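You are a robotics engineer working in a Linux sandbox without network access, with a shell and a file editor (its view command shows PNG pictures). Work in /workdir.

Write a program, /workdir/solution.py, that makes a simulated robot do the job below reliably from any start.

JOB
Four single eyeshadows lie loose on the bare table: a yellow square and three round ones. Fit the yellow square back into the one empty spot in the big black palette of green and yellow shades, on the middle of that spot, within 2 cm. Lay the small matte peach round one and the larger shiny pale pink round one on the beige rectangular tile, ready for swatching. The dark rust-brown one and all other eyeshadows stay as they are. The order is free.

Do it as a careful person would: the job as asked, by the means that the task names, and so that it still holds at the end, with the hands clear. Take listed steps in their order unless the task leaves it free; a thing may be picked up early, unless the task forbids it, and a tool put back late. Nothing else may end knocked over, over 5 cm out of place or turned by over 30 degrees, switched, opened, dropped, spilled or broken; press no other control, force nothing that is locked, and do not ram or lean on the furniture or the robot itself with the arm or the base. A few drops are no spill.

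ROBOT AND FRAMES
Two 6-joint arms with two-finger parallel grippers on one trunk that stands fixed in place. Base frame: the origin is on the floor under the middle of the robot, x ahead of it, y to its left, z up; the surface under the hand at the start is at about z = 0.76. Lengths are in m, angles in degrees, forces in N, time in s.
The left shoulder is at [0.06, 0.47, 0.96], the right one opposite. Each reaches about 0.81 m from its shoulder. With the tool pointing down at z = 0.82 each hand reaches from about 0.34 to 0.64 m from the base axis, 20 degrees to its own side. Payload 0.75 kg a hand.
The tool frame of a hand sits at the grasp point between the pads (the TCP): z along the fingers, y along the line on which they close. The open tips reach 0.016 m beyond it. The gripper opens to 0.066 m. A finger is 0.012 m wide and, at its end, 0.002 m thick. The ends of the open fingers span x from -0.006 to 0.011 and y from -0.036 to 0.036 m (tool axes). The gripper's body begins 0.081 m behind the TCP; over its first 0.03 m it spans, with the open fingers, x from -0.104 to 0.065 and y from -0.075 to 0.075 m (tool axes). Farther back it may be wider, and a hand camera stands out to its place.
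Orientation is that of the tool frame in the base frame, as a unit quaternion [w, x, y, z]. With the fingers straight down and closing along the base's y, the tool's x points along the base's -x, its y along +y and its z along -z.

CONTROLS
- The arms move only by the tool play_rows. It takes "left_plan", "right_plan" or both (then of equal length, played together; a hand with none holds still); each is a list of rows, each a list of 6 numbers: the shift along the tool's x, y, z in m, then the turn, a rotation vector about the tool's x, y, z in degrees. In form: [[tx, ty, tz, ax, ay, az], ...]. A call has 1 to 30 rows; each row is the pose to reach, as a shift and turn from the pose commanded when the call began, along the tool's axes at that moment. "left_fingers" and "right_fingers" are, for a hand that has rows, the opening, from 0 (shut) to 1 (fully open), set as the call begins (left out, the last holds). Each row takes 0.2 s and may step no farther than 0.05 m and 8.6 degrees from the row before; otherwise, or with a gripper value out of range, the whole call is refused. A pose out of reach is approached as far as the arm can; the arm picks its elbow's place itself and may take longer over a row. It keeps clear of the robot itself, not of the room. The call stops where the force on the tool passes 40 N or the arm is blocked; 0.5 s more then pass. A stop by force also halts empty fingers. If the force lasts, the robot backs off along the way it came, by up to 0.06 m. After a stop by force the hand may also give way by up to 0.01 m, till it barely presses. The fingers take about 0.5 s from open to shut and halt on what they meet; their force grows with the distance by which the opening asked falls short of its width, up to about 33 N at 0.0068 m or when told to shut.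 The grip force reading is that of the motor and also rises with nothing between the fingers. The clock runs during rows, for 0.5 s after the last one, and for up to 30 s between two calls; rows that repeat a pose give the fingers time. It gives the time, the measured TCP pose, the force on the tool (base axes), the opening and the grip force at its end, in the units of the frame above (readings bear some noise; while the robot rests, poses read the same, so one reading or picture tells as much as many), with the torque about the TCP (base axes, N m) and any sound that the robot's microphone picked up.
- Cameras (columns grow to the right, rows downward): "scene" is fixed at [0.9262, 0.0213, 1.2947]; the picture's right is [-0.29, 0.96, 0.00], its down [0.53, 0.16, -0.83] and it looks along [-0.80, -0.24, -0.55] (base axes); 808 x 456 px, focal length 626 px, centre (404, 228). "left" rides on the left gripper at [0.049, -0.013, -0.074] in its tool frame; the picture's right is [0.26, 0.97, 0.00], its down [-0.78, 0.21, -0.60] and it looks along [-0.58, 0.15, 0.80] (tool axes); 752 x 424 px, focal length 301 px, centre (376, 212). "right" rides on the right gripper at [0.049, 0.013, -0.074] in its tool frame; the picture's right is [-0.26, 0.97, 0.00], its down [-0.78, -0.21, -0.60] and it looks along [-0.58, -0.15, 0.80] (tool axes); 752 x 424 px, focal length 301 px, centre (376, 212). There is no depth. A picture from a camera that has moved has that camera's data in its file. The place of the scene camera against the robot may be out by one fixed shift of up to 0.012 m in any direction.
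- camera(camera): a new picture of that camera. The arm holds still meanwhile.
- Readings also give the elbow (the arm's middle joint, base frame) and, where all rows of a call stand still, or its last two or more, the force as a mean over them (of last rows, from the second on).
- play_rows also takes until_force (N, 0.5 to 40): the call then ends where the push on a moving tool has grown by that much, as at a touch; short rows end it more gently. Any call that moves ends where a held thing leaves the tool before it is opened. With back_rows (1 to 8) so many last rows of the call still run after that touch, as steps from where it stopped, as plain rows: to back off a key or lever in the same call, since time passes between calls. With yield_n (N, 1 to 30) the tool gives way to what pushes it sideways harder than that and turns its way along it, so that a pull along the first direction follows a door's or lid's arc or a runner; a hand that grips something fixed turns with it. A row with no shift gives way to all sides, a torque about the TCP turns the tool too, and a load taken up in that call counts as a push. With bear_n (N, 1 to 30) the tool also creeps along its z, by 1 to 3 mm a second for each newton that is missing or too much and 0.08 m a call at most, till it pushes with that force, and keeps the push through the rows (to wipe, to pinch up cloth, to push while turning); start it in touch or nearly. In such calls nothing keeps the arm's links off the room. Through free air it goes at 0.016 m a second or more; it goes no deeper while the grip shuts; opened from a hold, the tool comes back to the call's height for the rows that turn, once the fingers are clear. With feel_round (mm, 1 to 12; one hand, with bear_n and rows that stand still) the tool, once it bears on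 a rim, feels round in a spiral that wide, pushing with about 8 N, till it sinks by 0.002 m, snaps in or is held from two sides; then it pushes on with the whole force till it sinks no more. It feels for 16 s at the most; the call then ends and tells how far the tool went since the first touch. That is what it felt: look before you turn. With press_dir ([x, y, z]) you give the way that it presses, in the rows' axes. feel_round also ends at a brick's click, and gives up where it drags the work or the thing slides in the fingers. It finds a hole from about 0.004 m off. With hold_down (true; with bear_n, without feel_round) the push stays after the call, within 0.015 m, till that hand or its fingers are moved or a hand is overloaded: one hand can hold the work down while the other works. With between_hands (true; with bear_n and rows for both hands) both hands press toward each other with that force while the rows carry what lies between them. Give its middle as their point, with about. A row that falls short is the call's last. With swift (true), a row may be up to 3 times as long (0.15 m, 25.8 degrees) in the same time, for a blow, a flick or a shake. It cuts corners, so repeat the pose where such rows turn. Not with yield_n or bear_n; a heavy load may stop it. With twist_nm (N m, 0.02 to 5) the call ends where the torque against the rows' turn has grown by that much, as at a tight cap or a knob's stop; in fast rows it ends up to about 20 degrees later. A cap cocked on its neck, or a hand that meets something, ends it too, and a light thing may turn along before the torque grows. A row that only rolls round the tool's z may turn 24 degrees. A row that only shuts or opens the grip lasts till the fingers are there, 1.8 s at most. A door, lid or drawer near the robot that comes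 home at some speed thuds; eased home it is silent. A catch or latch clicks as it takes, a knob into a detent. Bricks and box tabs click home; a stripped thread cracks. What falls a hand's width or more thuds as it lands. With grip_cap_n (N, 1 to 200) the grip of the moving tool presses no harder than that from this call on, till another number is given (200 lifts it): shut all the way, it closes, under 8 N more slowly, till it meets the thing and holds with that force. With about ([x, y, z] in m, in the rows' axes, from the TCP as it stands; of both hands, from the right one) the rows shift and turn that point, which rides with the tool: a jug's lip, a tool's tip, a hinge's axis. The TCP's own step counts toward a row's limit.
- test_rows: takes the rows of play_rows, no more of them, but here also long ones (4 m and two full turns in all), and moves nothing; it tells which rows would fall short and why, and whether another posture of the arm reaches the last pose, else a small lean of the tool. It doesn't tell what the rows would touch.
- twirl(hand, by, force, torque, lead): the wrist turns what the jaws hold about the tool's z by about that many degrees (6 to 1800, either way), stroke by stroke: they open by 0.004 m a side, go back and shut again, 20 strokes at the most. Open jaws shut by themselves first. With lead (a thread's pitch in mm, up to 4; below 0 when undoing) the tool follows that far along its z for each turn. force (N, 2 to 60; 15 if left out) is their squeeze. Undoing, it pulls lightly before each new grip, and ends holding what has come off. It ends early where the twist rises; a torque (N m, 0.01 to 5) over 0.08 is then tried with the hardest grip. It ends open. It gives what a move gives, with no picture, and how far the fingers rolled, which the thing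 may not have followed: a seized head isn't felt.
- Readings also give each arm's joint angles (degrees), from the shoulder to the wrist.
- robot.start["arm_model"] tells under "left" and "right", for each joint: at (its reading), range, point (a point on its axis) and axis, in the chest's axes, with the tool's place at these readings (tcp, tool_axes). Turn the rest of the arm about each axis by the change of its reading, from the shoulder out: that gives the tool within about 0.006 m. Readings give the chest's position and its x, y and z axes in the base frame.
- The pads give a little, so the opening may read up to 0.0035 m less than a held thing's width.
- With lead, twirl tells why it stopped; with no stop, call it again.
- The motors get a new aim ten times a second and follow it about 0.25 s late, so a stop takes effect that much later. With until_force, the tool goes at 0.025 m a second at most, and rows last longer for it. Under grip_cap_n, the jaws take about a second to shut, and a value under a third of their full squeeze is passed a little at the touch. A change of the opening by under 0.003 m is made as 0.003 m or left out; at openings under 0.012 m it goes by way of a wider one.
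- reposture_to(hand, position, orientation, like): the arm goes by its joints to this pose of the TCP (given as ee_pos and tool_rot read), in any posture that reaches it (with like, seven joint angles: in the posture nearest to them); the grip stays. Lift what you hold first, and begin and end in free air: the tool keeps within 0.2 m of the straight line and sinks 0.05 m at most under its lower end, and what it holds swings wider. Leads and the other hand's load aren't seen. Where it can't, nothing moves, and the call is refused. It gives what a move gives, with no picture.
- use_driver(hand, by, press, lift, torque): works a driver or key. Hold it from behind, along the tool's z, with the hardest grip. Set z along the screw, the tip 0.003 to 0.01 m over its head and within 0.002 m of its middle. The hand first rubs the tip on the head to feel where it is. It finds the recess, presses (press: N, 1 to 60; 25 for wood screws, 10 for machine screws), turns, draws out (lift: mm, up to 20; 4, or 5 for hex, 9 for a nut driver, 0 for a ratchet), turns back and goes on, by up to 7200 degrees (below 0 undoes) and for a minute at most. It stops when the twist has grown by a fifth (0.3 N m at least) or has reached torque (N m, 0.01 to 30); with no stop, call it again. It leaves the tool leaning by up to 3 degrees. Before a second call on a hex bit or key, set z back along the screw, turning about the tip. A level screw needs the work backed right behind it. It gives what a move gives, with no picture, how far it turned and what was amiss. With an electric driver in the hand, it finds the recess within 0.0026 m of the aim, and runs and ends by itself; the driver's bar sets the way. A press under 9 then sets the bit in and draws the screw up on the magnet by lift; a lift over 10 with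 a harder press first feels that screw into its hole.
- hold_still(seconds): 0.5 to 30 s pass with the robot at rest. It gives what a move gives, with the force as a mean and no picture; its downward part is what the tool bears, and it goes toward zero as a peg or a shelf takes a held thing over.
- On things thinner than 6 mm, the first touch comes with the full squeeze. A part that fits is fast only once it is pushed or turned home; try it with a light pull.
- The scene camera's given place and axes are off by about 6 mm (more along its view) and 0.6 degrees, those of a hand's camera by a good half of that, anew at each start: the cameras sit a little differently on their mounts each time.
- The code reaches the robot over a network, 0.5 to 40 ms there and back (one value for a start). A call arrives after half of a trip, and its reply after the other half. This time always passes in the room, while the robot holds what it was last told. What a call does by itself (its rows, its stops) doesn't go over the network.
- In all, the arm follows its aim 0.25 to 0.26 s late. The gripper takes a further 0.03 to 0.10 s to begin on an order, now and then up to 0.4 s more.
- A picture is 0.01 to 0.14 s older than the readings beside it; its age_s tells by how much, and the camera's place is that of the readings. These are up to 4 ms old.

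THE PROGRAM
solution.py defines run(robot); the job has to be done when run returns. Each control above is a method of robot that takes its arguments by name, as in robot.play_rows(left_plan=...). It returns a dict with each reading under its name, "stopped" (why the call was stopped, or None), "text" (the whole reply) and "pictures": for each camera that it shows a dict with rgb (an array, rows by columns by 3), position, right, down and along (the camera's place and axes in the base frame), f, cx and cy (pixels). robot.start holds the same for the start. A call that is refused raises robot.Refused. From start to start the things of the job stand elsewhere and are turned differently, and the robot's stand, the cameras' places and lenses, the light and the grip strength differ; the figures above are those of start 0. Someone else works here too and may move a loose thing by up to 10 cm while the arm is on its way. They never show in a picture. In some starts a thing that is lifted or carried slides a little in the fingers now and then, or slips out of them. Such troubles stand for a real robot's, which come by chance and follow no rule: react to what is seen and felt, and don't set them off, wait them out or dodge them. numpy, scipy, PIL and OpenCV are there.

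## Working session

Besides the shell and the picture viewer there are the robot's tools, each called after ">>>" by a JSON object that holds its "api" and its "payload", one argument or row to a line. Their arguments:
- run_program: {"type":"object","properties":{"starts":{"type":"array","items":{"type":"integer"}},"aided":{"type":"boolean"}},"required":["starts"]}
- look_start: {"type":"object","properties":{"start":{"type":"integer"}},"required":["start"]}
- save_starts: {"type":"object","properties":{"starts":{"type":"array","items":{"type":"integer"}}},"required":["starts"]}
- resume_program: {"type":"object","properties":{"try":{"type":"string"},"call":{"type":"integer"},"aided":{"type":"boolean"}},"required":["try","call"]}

Start 0 reads:
clock: 0.0
left_ee_pos: [0.2886, -0.0068, 0.9201]
left_tool_rot: [-0.003, 0.002, 1.0, 0.006]
left_ft_force: [0.1, -0.2, 0.3]
left_ft_torque: [0.02, 0.04, -0.02]
left_width: 0.066
left_gripper_force: 0.0
left_joint angles: [64.3, 38.7, 0.0, 58.5, 0.2, 83.6, 64.1]
left_elbow: [0.161, 0.2591, 1.1571]
right_ee_pos: [0.2792, -0.3754, 1.0322]
right_tool_rot: [-0.002, -0.001, 1.0, -0.001]
right_ft_force: [-0.4, -0.5, -0.2]
right_ft_torque: [0.0, -0.05, 0.01]
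right_width: 0.066
right_gripper_force: 0.0
right_joint angles: [23.3, -22.4, 0.0, 117.8, 0.0, 84.9, 23.2]
right_elbow: [0.006, -0.493, 1.26]
chest position: [-0.0001, -0.0001, 0.9599]
chest axes: [[1.0, 0.0, 0.0], [0.0, 1.0, 0.0], [0.0, 0.0, 1.0]]
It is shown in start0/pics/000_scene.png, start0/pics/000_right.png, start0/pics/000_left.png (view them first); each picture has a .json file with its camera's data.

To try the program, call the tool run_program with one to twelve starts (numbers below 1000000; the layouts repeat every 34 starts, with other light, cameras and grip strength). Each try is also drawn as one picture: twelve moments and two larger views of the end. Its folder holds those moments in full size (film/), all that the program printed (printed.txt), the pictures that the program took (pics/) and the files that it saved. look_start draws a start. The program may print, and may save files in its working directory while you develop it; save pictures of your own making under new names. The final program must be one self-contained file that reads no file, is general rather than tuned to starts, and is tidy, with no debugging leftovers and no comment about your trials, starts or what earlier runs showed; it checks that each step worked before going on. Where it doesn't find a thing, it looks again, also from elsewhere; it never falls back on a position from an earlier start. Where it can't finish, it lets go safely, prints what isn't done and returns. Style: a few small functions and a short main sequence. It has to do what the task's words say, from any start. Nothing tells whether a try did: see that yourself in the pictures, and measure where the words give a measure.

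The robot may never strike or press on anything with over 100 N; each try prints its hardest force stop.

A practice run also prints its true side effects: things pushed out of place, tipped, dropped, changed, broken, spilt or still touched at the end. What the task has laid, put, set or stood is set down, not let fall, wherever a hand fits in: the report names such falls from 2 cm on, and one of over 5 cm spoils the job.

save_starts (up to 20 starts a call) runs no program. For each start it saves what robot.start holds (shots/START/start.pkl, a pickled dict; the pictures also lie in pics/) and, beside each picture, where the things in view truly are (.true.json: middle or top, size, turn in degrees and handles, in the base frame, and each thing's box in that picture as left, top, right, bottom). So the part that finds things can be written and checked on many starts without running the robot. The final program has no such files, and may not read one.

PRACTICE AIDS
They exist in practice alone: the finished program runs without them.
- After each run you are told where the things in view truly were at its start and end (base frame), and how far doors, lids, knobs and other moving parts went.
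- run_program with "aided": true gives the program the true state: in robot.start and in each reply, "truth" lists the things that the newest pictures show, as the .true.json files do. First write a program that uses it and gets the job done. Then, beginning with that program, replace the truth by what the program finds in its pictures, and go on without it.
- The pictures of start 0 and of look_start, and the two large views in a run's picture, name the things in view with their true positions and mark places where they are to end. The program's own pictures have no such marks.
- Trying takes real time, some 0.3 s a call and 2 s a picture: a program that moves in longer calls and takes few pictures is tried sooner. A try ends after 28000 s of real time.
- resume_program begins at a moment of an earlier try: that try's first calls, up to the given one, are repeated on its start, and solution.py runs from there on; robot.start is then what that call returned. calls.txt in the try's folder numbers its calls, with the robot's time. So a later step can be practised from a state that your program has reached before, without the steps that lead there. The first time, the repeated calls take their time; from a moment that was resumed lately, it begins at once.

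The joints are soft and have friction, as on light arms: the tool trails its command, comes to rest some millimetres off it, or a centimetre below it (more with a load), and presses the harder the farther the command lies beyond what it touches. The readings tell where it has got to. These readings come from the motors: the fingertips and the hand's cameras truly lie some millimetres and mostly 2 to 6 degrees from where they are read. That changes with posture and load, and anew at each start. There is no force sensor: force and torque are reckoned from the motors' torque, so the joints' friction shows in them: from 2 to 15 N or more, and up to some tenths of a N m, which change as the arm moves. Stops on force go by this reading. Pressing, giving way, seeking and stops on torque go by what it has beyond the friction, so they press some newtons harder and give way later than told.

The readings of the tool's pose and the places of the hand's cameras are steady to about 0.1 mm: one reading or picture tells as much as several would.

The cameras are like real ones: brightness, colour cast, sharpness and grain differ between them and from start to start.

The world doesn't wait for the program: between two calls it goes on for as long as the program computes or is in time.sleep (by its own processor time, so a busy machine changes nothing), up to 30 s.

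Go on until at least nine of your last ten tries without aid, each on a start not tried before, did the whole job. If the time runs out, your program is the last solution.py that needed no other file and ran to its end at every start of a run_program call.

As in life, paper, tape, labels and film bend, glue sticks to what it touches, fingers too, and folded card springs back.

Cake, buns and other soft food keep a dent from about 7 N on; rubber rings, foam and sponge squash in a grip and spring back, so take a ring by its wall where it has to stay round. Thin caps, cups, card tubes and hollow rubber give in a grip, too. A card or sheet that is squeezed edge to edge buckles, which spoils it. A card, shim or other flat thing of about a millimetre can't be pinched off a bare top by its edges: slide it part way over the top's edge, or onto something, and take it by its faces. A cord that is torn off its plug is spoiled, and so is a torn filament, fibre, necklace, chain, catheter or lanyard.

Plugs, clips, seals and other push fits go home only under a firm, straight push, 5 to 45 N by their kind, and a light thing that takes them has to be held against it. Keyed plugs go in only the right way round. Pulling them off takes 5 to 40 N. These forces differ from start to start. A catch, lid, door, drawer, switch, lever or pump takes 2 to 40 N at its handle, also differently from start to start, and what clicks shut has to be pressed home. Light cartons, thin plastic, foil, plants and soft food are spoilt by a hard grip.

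```bash
cd /workdir; ls -laR . | head -50; cat start0/pics/*.json; nproc; python3 -c "import cv2, scipy, numpy; print(cv2.__version__, scipy.__version__, numpy.__version__)"
```

```text
.:
total 16
drwxr-xr-x  4 agent agent 4096 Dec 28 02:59 .
drwxr-xr-x 22 root  root  4096 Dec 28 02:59 ..
drwxr-xr-x  2 agent agent 4096 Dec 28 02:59 pics
drwxr-xr-x  3 agent agent 4096 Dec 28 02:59 start0

./pics:
total 8
drwxr-xr-x 2 agent agent 4096 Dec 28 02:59 .
drwxr-xr-x 4 agent agent 4096 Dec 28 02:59 ..

./start0:
total 12
drwxr-xr-x 3 agent agent 4096 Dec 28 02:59 .
drwxr-xr-x 4 agent agent 4096 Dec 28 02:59 ..
drwxr-xr-x 2 agent agent 4096 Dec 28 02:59 pics

./start0/pics:
total 1380
drwxr-xr-x 2 agent agent   4096 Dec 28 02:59 .
drwxr-xr-x 3 agent agent   4096 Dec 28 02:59 ..
-rw-r--r-- 1 agent agent    199 Jan  1  1970 000_left.json
-rw-r--r-- 1 agent agent 431493 Jan  1  1970 000_left.png
-rw-r--r-- 1 agent agent    199 Jan  1  1970 000_right.json
-rw-r--r-- 1 agent agent 442787 Jan  1  1970 000_right.png
-rw-r--r-- 1 agent agent    197 Jan  1  1970 000_scene.json
-rw-r--r-- 1 agent agent 508466 Jan  1  1970 000_scene.png
{"position": [0.2401, -0.0208, 0.9948], "right": [-0.2523, 0.9676, 0.0115], "down": [0.7809, 0.1966, 0.5928], "along": [0.5715, 0.1585, -0.8052], "f": 301.3, "cx": 376.0, "cy": 212.0, "age_s": 0.021}{"position": [0.2316, -0.3621, 1.1066], "right": [0.2547, 0.967, -0.0041], "down": [0.7781, -0.2024, 0.5945], "along": [0.5742, -0.1546, -0.804], "f": 301.3, "cx": 376.0, "cy": 212.0, "age_s": 0.016}{"position": [0.9262, 0.0213, 1.2947], "right": [-0.2924, 0.9563, 0.0], "down": [0.528, 0.1614, -0.8338], "along": [-0.7973, -0.2438, -0.5521], "f": 626.4, "cx": 404.0, "cy": 228.0, "age_s": 0.012}2
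4.12.0 1.16.1 2.3.5
```

View /workdir/start0/pics/000_scene.png

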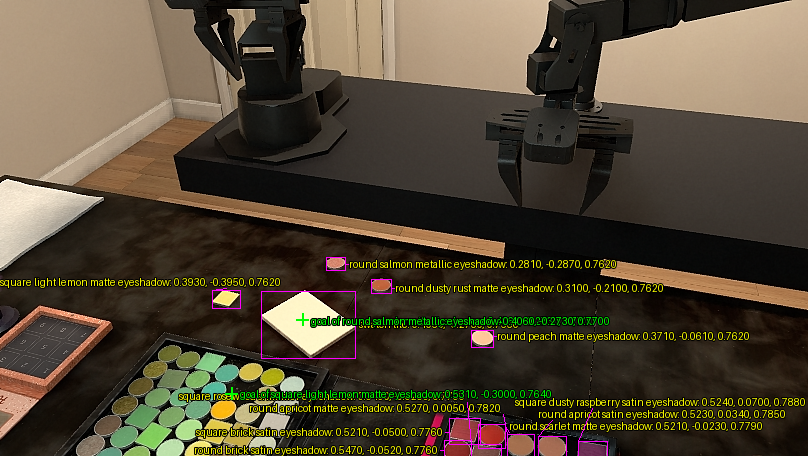

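View /workdir/start0/pics/000_left.png

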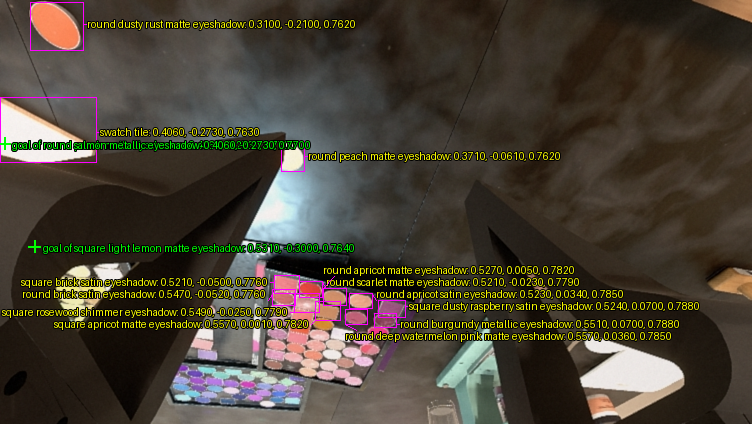

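View /workdir/start0/pics/000_right.png

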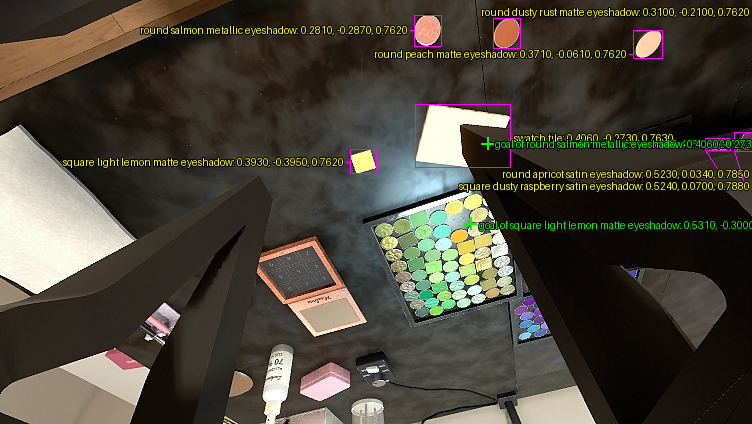

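>>> {"api": "save_starts", "payload": {
  "starts": [0,1,2,3,4,5,6,7,8,9,10,11,12,13,14,15,16,17,18,19]
}}

```text
shots/0: start.pkl, pics/000_scene.true.json, pics/000_right.true.json, pics/000_left.true.json
shots/1: start.pkl, pics/000_scene.true.json, pics/000_right.true.json, pics/000_left.true.json
shots/2: start.pkl, pics/000_scene.true.json, pics/000_right.true.json, pics/000_left.true.json
shots/3: start.pkl, pics/000_scene.true.json, pics/000_right.true.json, pics/000_left.true.json
shots/4: start.pkl, pics/000_scene.true.json, pics/000_right.true.json, pics/000_left.true.json
shots/5: start.pkl, pics/000_scene.true.json, pics/000_right.true.json, pics/000_left.true.json
shots/6: start.pkl, pics/000_scene.true.json, pics/000_right.true.json, pics/000_left.true.json
shots/7: start.pkl, pics/000_scene.true.json, pics/000_right.true.json, pics/000_left.true.json
shots/8: start.pkl, pics/000_scene.true.json, pics/000_right.true.json, pics/000_left.true.json
shots/9: start.pkl, pics/000_scene.true.json, pics/000_right.true.json, pics/000_left.true.json
shots/10: start.pkl, pics/000_scene.true.json, pics/000_right.true.json, pics/000_left.true.json
shots/11: start.pkl, pics/000_scene.true.json, pics/000_right.true.json, pics/000_left.true.json
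shots/12: start.pkl, pics/000_scene.true.json, pics/000_right.true.json, pics/000_left.true.json
shots/13: start.pkl, pics/000_scene.true.json, pics/000_right.true.json, pics/000_left.true.json
shots/14: start.pkl, pics/000_scene.true.json, pics/000_right.true.json, pics/000_left.true.json
shots/15: start.pkl, pics/000_scene.true.json, pics/000_right.true.json, pics/000_left.true.json
shots/16: start.pkl, pics/000_scene.true.json, pics/000_right.true.json, pics/000_left.true.json
shots/17: start.pkl, pics/000_scene.true.json, pics/000_right.true.json, pics/000_left.true.json
shots/18: start.pkl, pics/000_scene.true.json, pics/000_right.true.json, pics/000_left.true.json
shots/19: start.pkl, pics/000_scene.true.json, pics/000_right.true.json, pics/000_left.true.json
```

```bash
cd /workdir; ls -R shots/0; cat shots/0/pics/000_scene.true.json; echo; cat shots/0/pics/000_right.true.json; python3 -c "
import pickle
d=pickle.load(open('shots/0/start.pkl','rb'))
for k,v in d.items():
    if k=='pictures':
        for c,p in v.items(): print(c,{a:(b if a!='rgb' else b.shape) for a,b in p.items()})
    else: print(k,':',v)
"
```

```text
shots/0:
pics
start.pkl

shots/0/pics:
000_left.json
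000_left.png
000_left.true.json
000_right.json
000_right.png
000_right.true.json
000_scene.json
000_scene.png
000_scene.true.json
{"time_s": 0.0, "things": [{"name": "square light lemon matte eyeshadow", "centre": [0.393, -0.395, 0.762], "size": [0.026, 0.026, 0.004], "yaw": -93.0, "tilt": 0, "foot_top_z": [0.76, 0.763], "box": [212, 290, 240, 308]}, {"name": "gap among the yellow eyeshadows", "top": [0.531, -0.3, 0.764], "size": [0.03, 0.027], "yaw": -90.0}, {"name": "round peach matte eyeshadow", "centre": [0.371, -0.061, 0.762], "size": [0.026, 0.026, 0.004], "yaw": 75.0, "tilt": 0, "foot_top_z": [0.76, 0.763], "box": [471, 330, 493, 347]}, {"name": "swatch tile", "centre": [0.406, -0.273, 0.763], "size": [0.07, 0.1, 0.007], "yaw": 152.0, "tilt": 0, "foot_top_z": [0.76, 0.767], "box": [261, 291, 355, 358]}, {"name": "round salmon metallic eyeshadow", "centre": [0.281, -0.287, 0.762], "size": [0.026, 0.026, 0.004], "yaw": -148.0, "tilt": 0, "foot_top_z": [0.76, 0.763], "box": [326, 257, 345, 270]}, {"name": "round dusty rust matte eyeshadow", "centre": [0.31, -0.21, 0.762], "size": [0.026, 0.026, 0.004], "yaw": -90.0, "tilt": 0, "foot_top_z": [0.76, 0.763], "box": [371, 279, 391, 293]}, {"name": "round scarlet matte eyeshadow", "centre": [0.521, -0.023, 0.779], "size": [0.026, 0.026, 0.004], "yaw": -90.0, "tilt": 6, "foot_top_z": [0.776, 0.782], "box": [478, 424, 505, 448]}, {"name": "round apricot satin eyeshadow", "centre": [0.523, 0.034, 0.785], "size": [0.026, 0.026, 0.004], "yaw": -90.0, "tilt": 6, "foot_top_z": [0.782, 0.788], "box": [538, 436, 566, 456]}, {"name": "round apricot matte eyeshadow", "centre": [0.527, 0.005, 0.782], "size": [0.026, 0.026, 0.004], "yaw": -90.0, "tilt": 6, "foot_top_z": [0.779, 0.785], "box": [507, 434, 534, 456]}, {"name": "square brick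 satin eyeshadow", "centre": [0.521, -0.05, 0.776], "size": [0.026, 0.026, 0.004], "yaw": -91.0, "tilt": 6, "foot_top_z": [0.773, 0.78], "box": [449, 418, 480, 444]}, {"name": "square dusty raspberry satin eyeshadow", "centre": [0.524, 0.07, 0.788], "size": [0.026, 0.026, 0.004], "yaw": -90.0, "tilt": 6, "foot_top_z": [0.785, 0.792], "box": [578, 441, 607, 456]}, {"name": "square rosewood shimmer eyeshadow", "centre": [0.549, -0.025, 0.779], "size": [0.026, 0.026, 0.004], "yaw": -91.0, "tilt": 6, "foot_top_z": [0.776, 0.782], "box": [471, 444, 501, 456]}, {"name": "round brick satin eyeshadow", "centre": [0.547, -0.052, 0.776], "size": [0.026, 0.026, 0.004], "yaw": -90.0, "tilt": 6, "foot_top_z": [0.773, 0.779], "box": [444, 440, 471, 456]}, {"name": "square apricot matte eyeshadow", "centre": [0.557, 0.001, 0.782], "size": [0.026, 0.026, 0.004], "yaw": -91.0, "tilt": 6, "foot_top_z": [0.778, 0.785]}, {"name": "round burgundy metallic eyeshadow", "centre": [0.551, 0.07, 0.788], "size": [0.026, 0.026, 0.004], "yaw": -90.0, "tilt": 6, "foot_top_z": [0.785, 0.791]}, {"name": "round deep watermelon pink matte eyeshadow", "centre": [0.557, 0.036, 0.785], "size": [0.026, 0.026, 0.004], "yaw": -90.0, "tilt": 6, "foot_top_z": [0.782, 0.788]}]}
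{"time_s": 0.0, "things": [{"name": "square light lemon matte eyeshadow", "centre": [0.393, -0.395, 0.762], "size": [0.026, 0.026, 0.004], "yaw": -93.0, "tilt": 0, "foot_top_z": [0.76, 0.763], "box": [350, 149, 376, 173]}, {"name": "gap among the yellow eyeshadows", "top": [0.531, -0.3, 0.764], "size": [0.03, 0.027], "yaw": -90.0}, {"name": "round peach matte eyeshadow", "centre": [0.371, -0.061, 0.762], "size": [0.026, 0.026, 0.004], "yaw": 75.0, "tilt": 0, "foot_top_z": [0.76, 0.763], "box": [633, 30, 662, 58]}, {"name": "swatch tile", "centre": [0.406, -0.273, 0.763], "size": [0.07, 0.1, 0.007], "yaw": 152.0, "tilt": 0, "foot_top_z": [0.76, 0.767], "box": [415, 104, 510, 167]}, {"name": "round salmon metallic eyeshadow", "centre": [0.281, -0.287, 0.762], "size": [0.026, 0.026, 0.004], "yaw": -148.0, "tilt": 0, "foot_top_z": [0.76, 0.763], "box": [414, 15, 441, 46]}, {"name": "round dusty rust matte eyeshadow", "centre": [0.31, -0.21, 0.762], "size": [0.026, 0.026, 0.004], "yaw": -90.0, "tilt": 0, "foot_top_z": [0.76, 0.763], "box": [493, 18, 520, 48]}, {"name": "round scarlet matte eyeshadow", "centre": [0.521, -0.023, 0.779], "size": [0.026, 0.026, 0.004], "yaw": -90.0, "tilt": 6, "foot_top_z": [0.776, 0.782]}, {"name": "round apricot satin eyeshadow", "centre": [0.523, 0.034, 0.785], "size": [0.026, 0.026, 0.004], "yaw": -90.0, "tilt": 6, "foot_top_z": [0.782, 0.788], "box": [705, 138, 730, 150]}, {"name": "round apricot matte eyeshadow", "centre": [0.527, 0.005, 0.782], "size": [0.026, 0.026, 0.004], "yaw": -90.0, "tilt": 6, "foot_top_z": [0.779, 0.785]}, {"name": "square brick satin eyeshadow", "centre": [0.521, -0.05, 0.776], "size": [0.026, 0.026, 0.004], "yaw": -91.0, "tilt": 6, "foot_top_z": [0.773, 0.78]}, {"name": "square dusty raspberry satin eyeshadow", "centre":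 [0.524, 0.07, 0.788], "size": [0.026, 0.026, 0.004], "yaw": -90.0, "tilt": 6, "foot_top_z": [0.785, 0.792], "box": [734, 132, 752, 151]}, {"name": "square rosewood shimmer eyeshadow", "centre": [0.549, -0.025, 0.779], "size": [0.026, 0.026, 0.004], "yaw": -91.0, "tilt": 6, "foot_top_z": [0.776, 0.782]}, {"name": "round brick satin eyeshadow", "centre": [0.547, -0.052, 0.776], "size": [0.026, 0.026, 0.004], "yaw": -90.0, "tilt": 6, "foot_top_z": [0.773, 0.779]}, {"name": "square apricot matte eyeshadow", "centre": [0.557, 0.001, 0.782], "size": [0.026, 0.026, 0.004], "yaw": -91.0, "tilt": 6, "foot_top_z": [0.778, 0.785]}, {"name": "round burgundy metallic eyeshadow", "centre": [0.551, 0.07, 0.788], "size": [0.026, 0.026, 0.004], "yaw": -90.0, "tilt": 6, "foot_top_z": [0.785, 0.791]}, {"name": "round deep watermelon pink matte eyeshadow", "centre": [0.557, 0.036, 0.785], "size": [0.026, 0.026, 0.004], "yaw": -90.0, "tilt": 6, "foot_top_z": [0.782, 0.788]}]}stopped : None
text : clock: 0.0
left_ee_pos: [0.2886, -0.0068, 0.9201]
left_tool_rot: [-0.003, 0.002, 1.0, 0.006]
left_ft_force: [0.1, -0.2, 0.3]
left_ft_torque: [0.02, 0.04, -0.02]
left_width: 0.066
left_gripper_force: 0.0
left_joint angles: [64.3, 38.7, 0.0, 58.5, 0.2, 83.6, 64.1]
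left_elbow: [0.161, 0.2591, 1.1571]
right_ee_pos: [0.2792, -0.3754, 1.0322]
right_tool_rot: [-0.002, -0.001, 1.0, -0.001]
right_ft_force: [-0.4, -0.5, -0.2]
right_ft_torque: [0.0, -0.05, 0.01]
right_width: 0.066
right_gripper_force: 0.0
right_joint angles: [23.3, -22.4, 0.0, 117.8, 0.0, 84.9, 23.2]
right_elbow: [0.006, -0.493, 1.26]
chest position: [-0.0001, -0.0001, 0.9599]
chest axes: [[1.0, 0.0, 0.0], [0.0, 1.0, 0.0], [0.0, 0.0, 1.0]]
clock : 0.0
left_ee_pos : [0.2886, -0.0068, 0.9201]
left_tool_rot : [-0.003, 0.002, 1.0, 0.006]
left_ft_force : [0.1, -0.2, 0.3]
left_ft_torque : [0.02, 0.04, -0.02]
left_width : 0.066
left_gripper_force : 0.0
left_joint angles : [64.3, 38.7, 0.0, 58.5, 0.2, 83.6, 64.1]
left_elbow : [0.161, 0.2591, 1.1571]
right_ee_pos : [0.2792, -0.3754, 1.0322]
right_tool_rot : [-0.002, -0.001, 1.0, -0.001]
right_ft_force : [-0.4, -0.5, -0.2]
right_ft_torque : [0.0, -0.05, 0.01]
right_width : 0.066
right_gripper_force : 0.0
right_joint angles : [23.3, -22.4, 0.0, 117.8, 0.0, 84.9, 23.2]
right_elbow : [0.006, -0.493, 1.26]
chest position : [-0.0001, -0.0001, 0.9599]
chest axes : [[1.0, 0.0, 0.0], [0.0, 1.0, 0.0], [0.0, 0.0, 1.0]]
scene {'position': array([0.9262, 0.0213, 1.2947]), 'right': array([-0.2924,  0.9563,  0.    ]), 'down': array([ 0.528 ,  0.1614, -0.8338]), 'along': array([-0.7973, -0.2438, -0.5521]), 'f': 626.4, 'cx': 404.0, 'cy': 228.0, 'age_s': 0.012, 'rgb': (456, 808, 3)}
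right {'position': array([ 0.2316, -0.3621,  1.1066]), 'right': array([ 0.2547,  0.967 , -0.0041]), 'down': array([ 0.7781, -0.2024,  0.5945]), 'along': array([ 0.5742, -0.1546, -0.804 ]), 'f': 301.3, 'cx': 376.0, 'cy': 212.0, 'age_s': 0.016, 'rgb': (424, 752, 3)}
left {'position': array([ 0.2401, -0.0208,  0.9948]), 'right': array([-0.2523,  0.9676,  0.0115]), 'down': array([0.7809, 0.1966, 0.5928]), 'along': array([ 0.5715,  0.1585, -0.8052]), 'f': 301.3, 'cx': 376.0, 'cy': 212.0, 'age_s': 0.021, 'rgb': (424, 752, 3)}
arm_model : {'left': {'at': [64.33, 38.68, 0.0, 58.48, 0.15, 83.64, 64.08], 'range': [[-175.0, 175.0], [-104.0, 70.0], [0.0, 0.0], [2.0, 178.0], [-175.0, 175.0], [-105.0, 126.0], [-175.0, 175.0]], 'point': [[0.06, 0.47, -0.048], [0.06, 0.47, 0.0], [0.06, 0.47, 0.0], [0.1614, 0.2591, 0.197], [0.2473, 0.0802, 0.172], [0.2903, -0.0092, 0.1596], [0.2894, -0.008, 0.0548]], 'axis': [[0.0, 0.0, -1.0], [0.9013, 0.4332, 0.0], [0.0, 0.0, 0.0], [0.9013, 0.4332, 0.0], [-0.4298, 0.8943, 0.1246], [0.9012, 0.4335, -0.0026], [0.0084, -0.0115, 0.9999]], 'slides': [False, False, False, False, False, False, False], 'tcp': [0.2887, -0.0069, -0.0401], 'tool_axes': [[-1.0, 0.0032, 0.0077], [0.0033, 0.9999, 0.0115], [-0.0076, 0.0115, -0.9999]]}, 'right': {'at': [23.32, -22.37, 0.0, 117.76, 0.01, 84.89, 23.18], 'range': [[-175.0, 175.0], [-104.0, 70.0], [0.0, 0.0], [2.0, 178.0], [-175.0, 175.0], [-105.0, 126.0], [-175.0, 175.0]], 'point': [[0.06, -0.47, -0.0481], [0.06, -0.47, 0.0], [0.06, -0.47, 0.0], [0.0057, -0.4934, 0.3001], [0.1886, -0.4146, 0.2813], [0.28, -0.3752, 0.2719], [0.2795, -0.3754, 0.1672]], 'axis': [[0.0, 0.0, 1.0], [-0.3958, 0.9183, 0.0], [0.0, 0.0, 0.0], [-0.3958, 0.9183, 0.0], [0.9143, 0.3941, -0.0939], [-0.3958, 0.9183, 0.0002], [-0.0044, -0.0017, -1.0]], 'slides':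 [False, False, False, False, False, False, False], 'tcp': [0.2792, -0.3755, 0.0722], 'tool_axes': [[-1.0, -0.0017, 0.0036], [-0.0017, 1.0, -0.0017], [-0.0036, -0.0017, -1.0]]}}
```

>>> {"api": "save_starts", "payload": {
  "starts": [20,21,22,23,24,25,26,27,28,29,30,31,32,33,34,35,36,37,38,39]
}}

```text
shots/20: start.pkl, pics/000_scene.true.json, pics/000_right.true.json, pics/000_left.true.json
shots/21: start.pkl, pics/000_scene.true.json, pics/000_right.true.json, pics/000_left.true.json
shots/22: start.pkl, pics/000_scene.true.json, pics/000_right.true.json, pics/000_left.true.json
shots/23: start.pkl, pics/000_scene.true.json, pics/000_right.true.json, pics/000_left.true.json
shots/24: start.pkl, pics/000_scene.true.json, pics/000_right.true.json, pics/000_left.true.json
shots/25: start.pkl, pics/000_scene.true.json, pics/000_right.true.json, pics/000_left.true.json
shots/26: start.pkl, pics/000_scene.true.json, pics/000_right.true.json, pics/000_left.true.json
shots/27: start.pkl, pics/000_scene.true.json, pics/000_right.true.json, pics/000_left.true.json
shots/28: start.pkl, pics/000_scene.true.json, pics/000_right.true.json, pics/000_left.true.json
shots/29: start.pkl, pics/000_scene.true.json, pics/000_right.true.json, pics/000_left.true.json
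shots/30: start.pkl, pics/000_scene.true.json, pics/000_right.true.json, pics/000_left.true.json
shots/31: start.pkl, pics/000_scene.true.json, pics/000_right.true.json, pics/000_left.true.json
shots/32: start.pkl, pics/000_scene.true.json, pics/000_right.true.json, pics/000_left.true.json
shots/33: start.pkl, pics/000_scene.true.json, pics/000_right.true.json, pics/000_left.true.json
shots/34: start.pkl, pics/000_scene.true.json, pics/000_right.true.json, pics/000_left.true.json
shots/35: start.pkl, pics/000_scene.true.json, pics/000_right.true.json, pics/000_left.true.json
shots/36: start.pkl, pics/000_scene.true.json, pics/000_right.true.json, pics/000_left.true.json
shots/37: start.pkl, pics/000_scene.true.json, pics/000_right.true.json, pics/000_left.true.json
shots/38: start.pkl, pics/000_scene.true.json, pics/000_right.true.json, pics/000_left.true.json
shots/39: start.pkl, pics/000_scene.true.json, pics/000_right.true.json, pics/000_left.true.json
```

```bash
cd /workdir; mkdir -p tmp; cat > tmp/mont.py <<'E'
import cv2, numpy as np, sys
def mont(files, out, cols=2, scale=1.0, labels=None):
    ims=[cv2.imread(f) if isinstance(f,str) else f for f in files]
    h=max(i.shape[0] for i in ims); w=max(i.shape[1] for i in ims)
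    rows=(len(ims)+cols-1)//cols
    M=np.zeros((rows*h,cols*w,3),np.uint8)
    for k,i in enumerate(ims):
        i=i.copy()
        if labels: cv2.putText(i,str(labels[k]),(5,18),0,0.6,(0,255,0),2)
        M[k//cols*h:k//cols*h+i.shape[0],k%cols*w:k%cols*w+i.shape[1]]=i
    if scale!=1: M=cv2.resize(M,None,fx=scale,fy=scale,interpolation=cv2.INTER_AREA if scale<1 else cv2.INTER_CUBIC)
    cv2.imwrite(out,M)
if __name__=='__main__':
    mont(sys.argv[3:],sys.argv[1],int(sys.argv[2]),labels=[f.split('/')[-3][-12:]+'/'+f.split('/')[-1] if f.count('/')>1 else f for f in sys.argv[3:]])
E
python3 tmp/mont.py tmp/a.png 2 shots/{0,1,2,3,4,5}/pics/000_scene.png; python3 tmp/mont.py tmp/b.png 2 shots/{0,1,2,3,4,5}/pics/000_right.png
python3 - <<'E'
import json,pickle,glob
for s in range(20):
    T={}
    for c in ['scene','right','left']:
        for t in json.load(open(f'shots/{s}/pics/000_{c}.true.json'))['things']: T[t['name']]=t
    d=pickle.load(open(f'shots/{s}/start.pkl','rb'))
    o=f'{s:2d} '
    for n in ['square light lemon matte eyeshadow','gap among the yellow eyeshadows','round peach matte eyeshadow','round salmon metallic eyeshadow','round dusty rust matte eyeshadow','swatch tile']:
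        t=T.get(n)
        o+= (f"{n.split()[1][:5]} {t.get('centre',t.get('top'))} {t['yaw']:.0f} {t['size'][0]} | " if t else 'NONE | ')
    print(o, d['left_ee_pos'], d['right_ee_pos'])
E
```

```text
 0 light [0.393, -0.395, 0.762] -93 0.026 | among [0.531, -0.3, 0.764] -90 0.03 | peach [0.371, -0.061, 0.762] 75 0.026 | salmo [0.281, -0.287, 0.762] -148 0.026 | dusty [0.31, -0.21, 0.762] -90 0.026 | tile [0.406, -0.273, 0.763] 152 0.07 |  [0.2886, -0.0068, 0.9201] [0.2792, -0.3754, 1.0322]
 1 light [0.298, -0.391, 0.762] 80 0.026 | among [0.531, -0.3, 0.764] -90 0.03 | peach [0.46, 0.034, 0.762] 113 0.026 | salmo [0.38, -0.315, 0.762] 110 0.026 | dusty [0.31, -0.21, 0.762] -90 0.026 | tile [0.31, -0.101, 0.763] 27 0.07 |  [0.2874, -0.0298, 0.918] [0.2859, -0.3975, 1.0479]
 2 light [0.389, -0.237, 0.762] -97 0.026 | among [0.531, -0.3, 0.764] -90 0.03 | peach [0.283, -0.09, 0.762] -30 0.026 | salmo [0.274, -0.293, 0.762] -104 0.026 | dusty [0.31, -0.21, 0.762] -90 0.026 | tile [0.378, -0.051, 0.763] 174 0.07 |  [0.2879, -0.0278, 0.9187] [0.3435, -0.3897, 0.9948]
 3 light [0.303, -0.309, 0.762] -141 0.026 | among [0.531, -0.3, 0.764] -90 0.03 | peach [0.299, -0.078, 0.762] 3 0.026 | salmo [0.334, -0.369, 0.762] -44 0.026 | dusty [0.31, -0.21, 0.762] -90 0.026 | tile [0.402, -0.124, 0.763] -130 0.07 |  [0.2873, -0.0314, 0.9409] [0.3111, -0.4425, 1.0277]
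 4 light [0.329, -0.374, 0.762] -174 0.026 | among [0.531, -0.3, 0.764] -90 0.03 | peach [0.351, -0.019, 0.762] 127 0.026 | salmo [0.304, -0.283, 0.762] 91 0.026 | dusty [0.31, -0.21, 0.762] -90 0.026 | tile [0.376, -0.155, 0.763] -161 0.07 |  [0.2855, -0.0445, 0.9187] [0.3127, -0.3691, 0.9931]
 5 light [0.311, -0.178, 0.762] 51 0.026 | among [0.531, -0.2, 0.764] -90 0.03 | peach [0.404, 0.188, 0.762] -57 0.026 | salmo [0.44, -0.169, 0.762] 48 0.026 | NONE | tile [0.379, 0.063, 0.763] 16 0.07 |  [0.4112, 0.0746, 0.9429] [0.468, -0.3493, 1.0203]
 6 light [0.351, -0.363, 0.762] 28 0.026 | among [0.531, -0.3, 0.764] -90 0.03 | peach [0.326, 0.023, 0.762] 75 0.026 | salmo [0.374, -0.244, 0.762] -153 0.026 | dusty [0.31, -0.21, 0.762] -90 0.026 | tile [0.316, -0.068, 0.763] 173 0.07 |  [0.2864, -0.0402, 0.9577] [0.2913, -0.3679, 1.0301]
 7 light [0.434, -0.321, 0.762] 130 0.026 | among [0.531, -0.3, 0.764] -90 0.03 | peach [0.427, 0.003, 0.762] 79 0.026 | salmo [0.44, -0.139, 0.762] -112 0.026 | NONE | tile [0.322, -0.114, 0.763] -78 0.07 |  [0.352, 0.0377, 0.9855] [0.3672, -0.4045, 0.9938]
 8 light [0.335, -0.287, 0.762] -129 0.026 | among [0.531, -0.3, 0.764] -90 0.03 | peach [0.439, -0.039, 0.762] -144 0.026 | salmo [0.315, -0.157, 0.762] -160 0.026 | dusty [0.31, -0.21, 0.762] -90 0.026 | tile [0.389, -0.217, 0.763] 101 0.07 |  [0.2887, -0.0164, 0.9191] [0.3018, -0.3622, 1.041]
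 9 light [0.346, -0.298, 0.762] -173 0.026 | among [0.531, -0.3, 0.764] -90 0.03 | peach [0.459, -0.084, 0.762] -63 0.026 | salmo [0.374, -0.356, 0.762] -134 0.026 | dusty [0.31, -0.21, 0.762] -90 0.026 | tile [0.305, -0.141, 0.763] 65 0.07 |  [0.2878, -0.034, 0.9616] [0.318, -0.4946, 1.0261]
10 light [0.267, -0.309, 0.762] 120 0.026 | among [0.531, -0.3, 0.764] -90 0.03 | peach [0.27, -0.071, 0.762] -36 0.026 | salmo [0.464, -0.121, 0.762] -169 0.026 | dusty [0.31, -0.21, 0.762] -90 0.026 | tile [0.377, -0.128, 0.763] -20 0.07 |  [0.2884, -0.0143, 0.9186] [0.2883, -0.371, 0.9741]
11 light [0.38, -0.438, 0.762] -56 0.026 | among [0.531, -0.3, 0.764] -90 0.03 | peach [0.334, 0.005, 0.762] 6 0.026 | salmo [0.356, -0.284, 0.762] -22 0.026 | NONE | tile [0.327, -0.119, 0.763] -95 0.07 |  [0.3538, -0.0082, 0.966] [0.3078, -0.336, 1.0434]
12 light [0.341, -0.268, 0.762] 27 0.026 | among [0.531, -0.3, 0.764] -90 0.03 | peach [0.393, 0.078, 0.762] -100 0.026 | salmo [0.373, -0.354, 0.762] 146 0.026 | NONE | tile [0.367, -0.135, 0.763] -134 0.07 |  [0.3538, 0.0113, 0.9966] [0.3861, -0.413, 0.9974]
13 light [0.359, -0.311, 0.762] 79 0.026 | among [0.531, -0.3, 0.764] -90 0.03 | peach [0.375, -0.009, 0.762] 176 0.026 | salmo [0.41, -0.385, 0.762] 65 0.026 | dusty [0.31, -0.21, 0.762] -90 0.026 | tile [0.412, -0.204, 0.763] -13 0.07 |  [0.2889, -0.015, 0.9185] [0.3589, -0.3793, 0.9636]
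14 light [0.3, -0.142, 0.762] 119 0.026 | among [0.531, -0.2, 0.764] -90 0.03 | peach [0.445, 0.037, 0.762] -123 0.026 | salmo [0.365, -0.113, 0.762] 78 0.026 | NONE | tile [0.366, -0.034, 0.763] 180 0.07 |  [0.3524, 0.0358, 0.9966] [0.433, -0.2726, 0.988]
15 light [0.364, -0.297, 0.762] 144 0.026 | among [0.531, -0.3, 0.764] -90 0.03 | peach [0.353, -0.01, 0.762] -16 0.026 | salmo [0.362, -0.257, 0.762] -135 0.026 | dusty [0.31, -0.21, 0.762] -90 0.026 | tile [0.334, -0.129, 0.763] -166 0.07 |  [0.2872, -0.0347, 0.945] [0.3808, -0.4195, 1.0281]
16 light [0.311, -0.297, 0.762] 148 0.026 | among [0.531, -0.3, 0.764] -90 0.03 | peach [0.331, -0.073, 0.762] 50 0.026 | salmo [0.387, -0.214, 0.762] 68 0.026 | dusty [0.31, -0.21, 0.762] -90 0.026 | tile [0.407, -0.068, 0.763] 165 0.07 |  [0.2875, -0.0321, 0.918] [0.4093, -0.4166, 0.9658]
17 light [0.404, -0.222, 0.762] -56 0.026 | among [0.531, -0.3, 0.764] -90 0.03 | peach [0.338, -0.044, 0.762] -111 0.026 | salmo [0.288, -0.276, 0.762] -3 0.026 | dusty [0.31, -0.21, 0.762] -90 0.026 | tile [0.301, -0.131, 0.763] 146 0.07 |  [0.354, -0.0137, 0.957] [0.3129, -0.3515, 0.9464]
18 light [0.364, -0.228, 0.762] 37 0.026 | among [0.531, -0.3, 0.764] -90 0.03 | peach [0.414, 0.023, 0.762] -79 0.026 | salmo [0.358, -0.319, 0.762] 73 0.026 | dusty [0.31, -0.21, 0.762] -90 0.026 | tile [0.315, -0.112, 0.763] -120 0.07 |  [0.2889, -0.0229, 0.9455] [0.3032, -0.3717, 0.9453]
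19 light [0.404, -0.248, 0.762] 163 0.026 | among [0.531, -0.3, 0.764] -90 0.03 | peach [0.3, 0.038, 0.762] 146 0.026 | salmo [0.405, -0.383, 0.762] -175 0.026 | dusty [0.31, -0.21, 0.762] -90 0.026 | tile [0.311, -0.093, 0.763] 61 0.07 |  [0.2867, -0.037, 0.9188] [0.3231, -0.4385, 1.0378]
```

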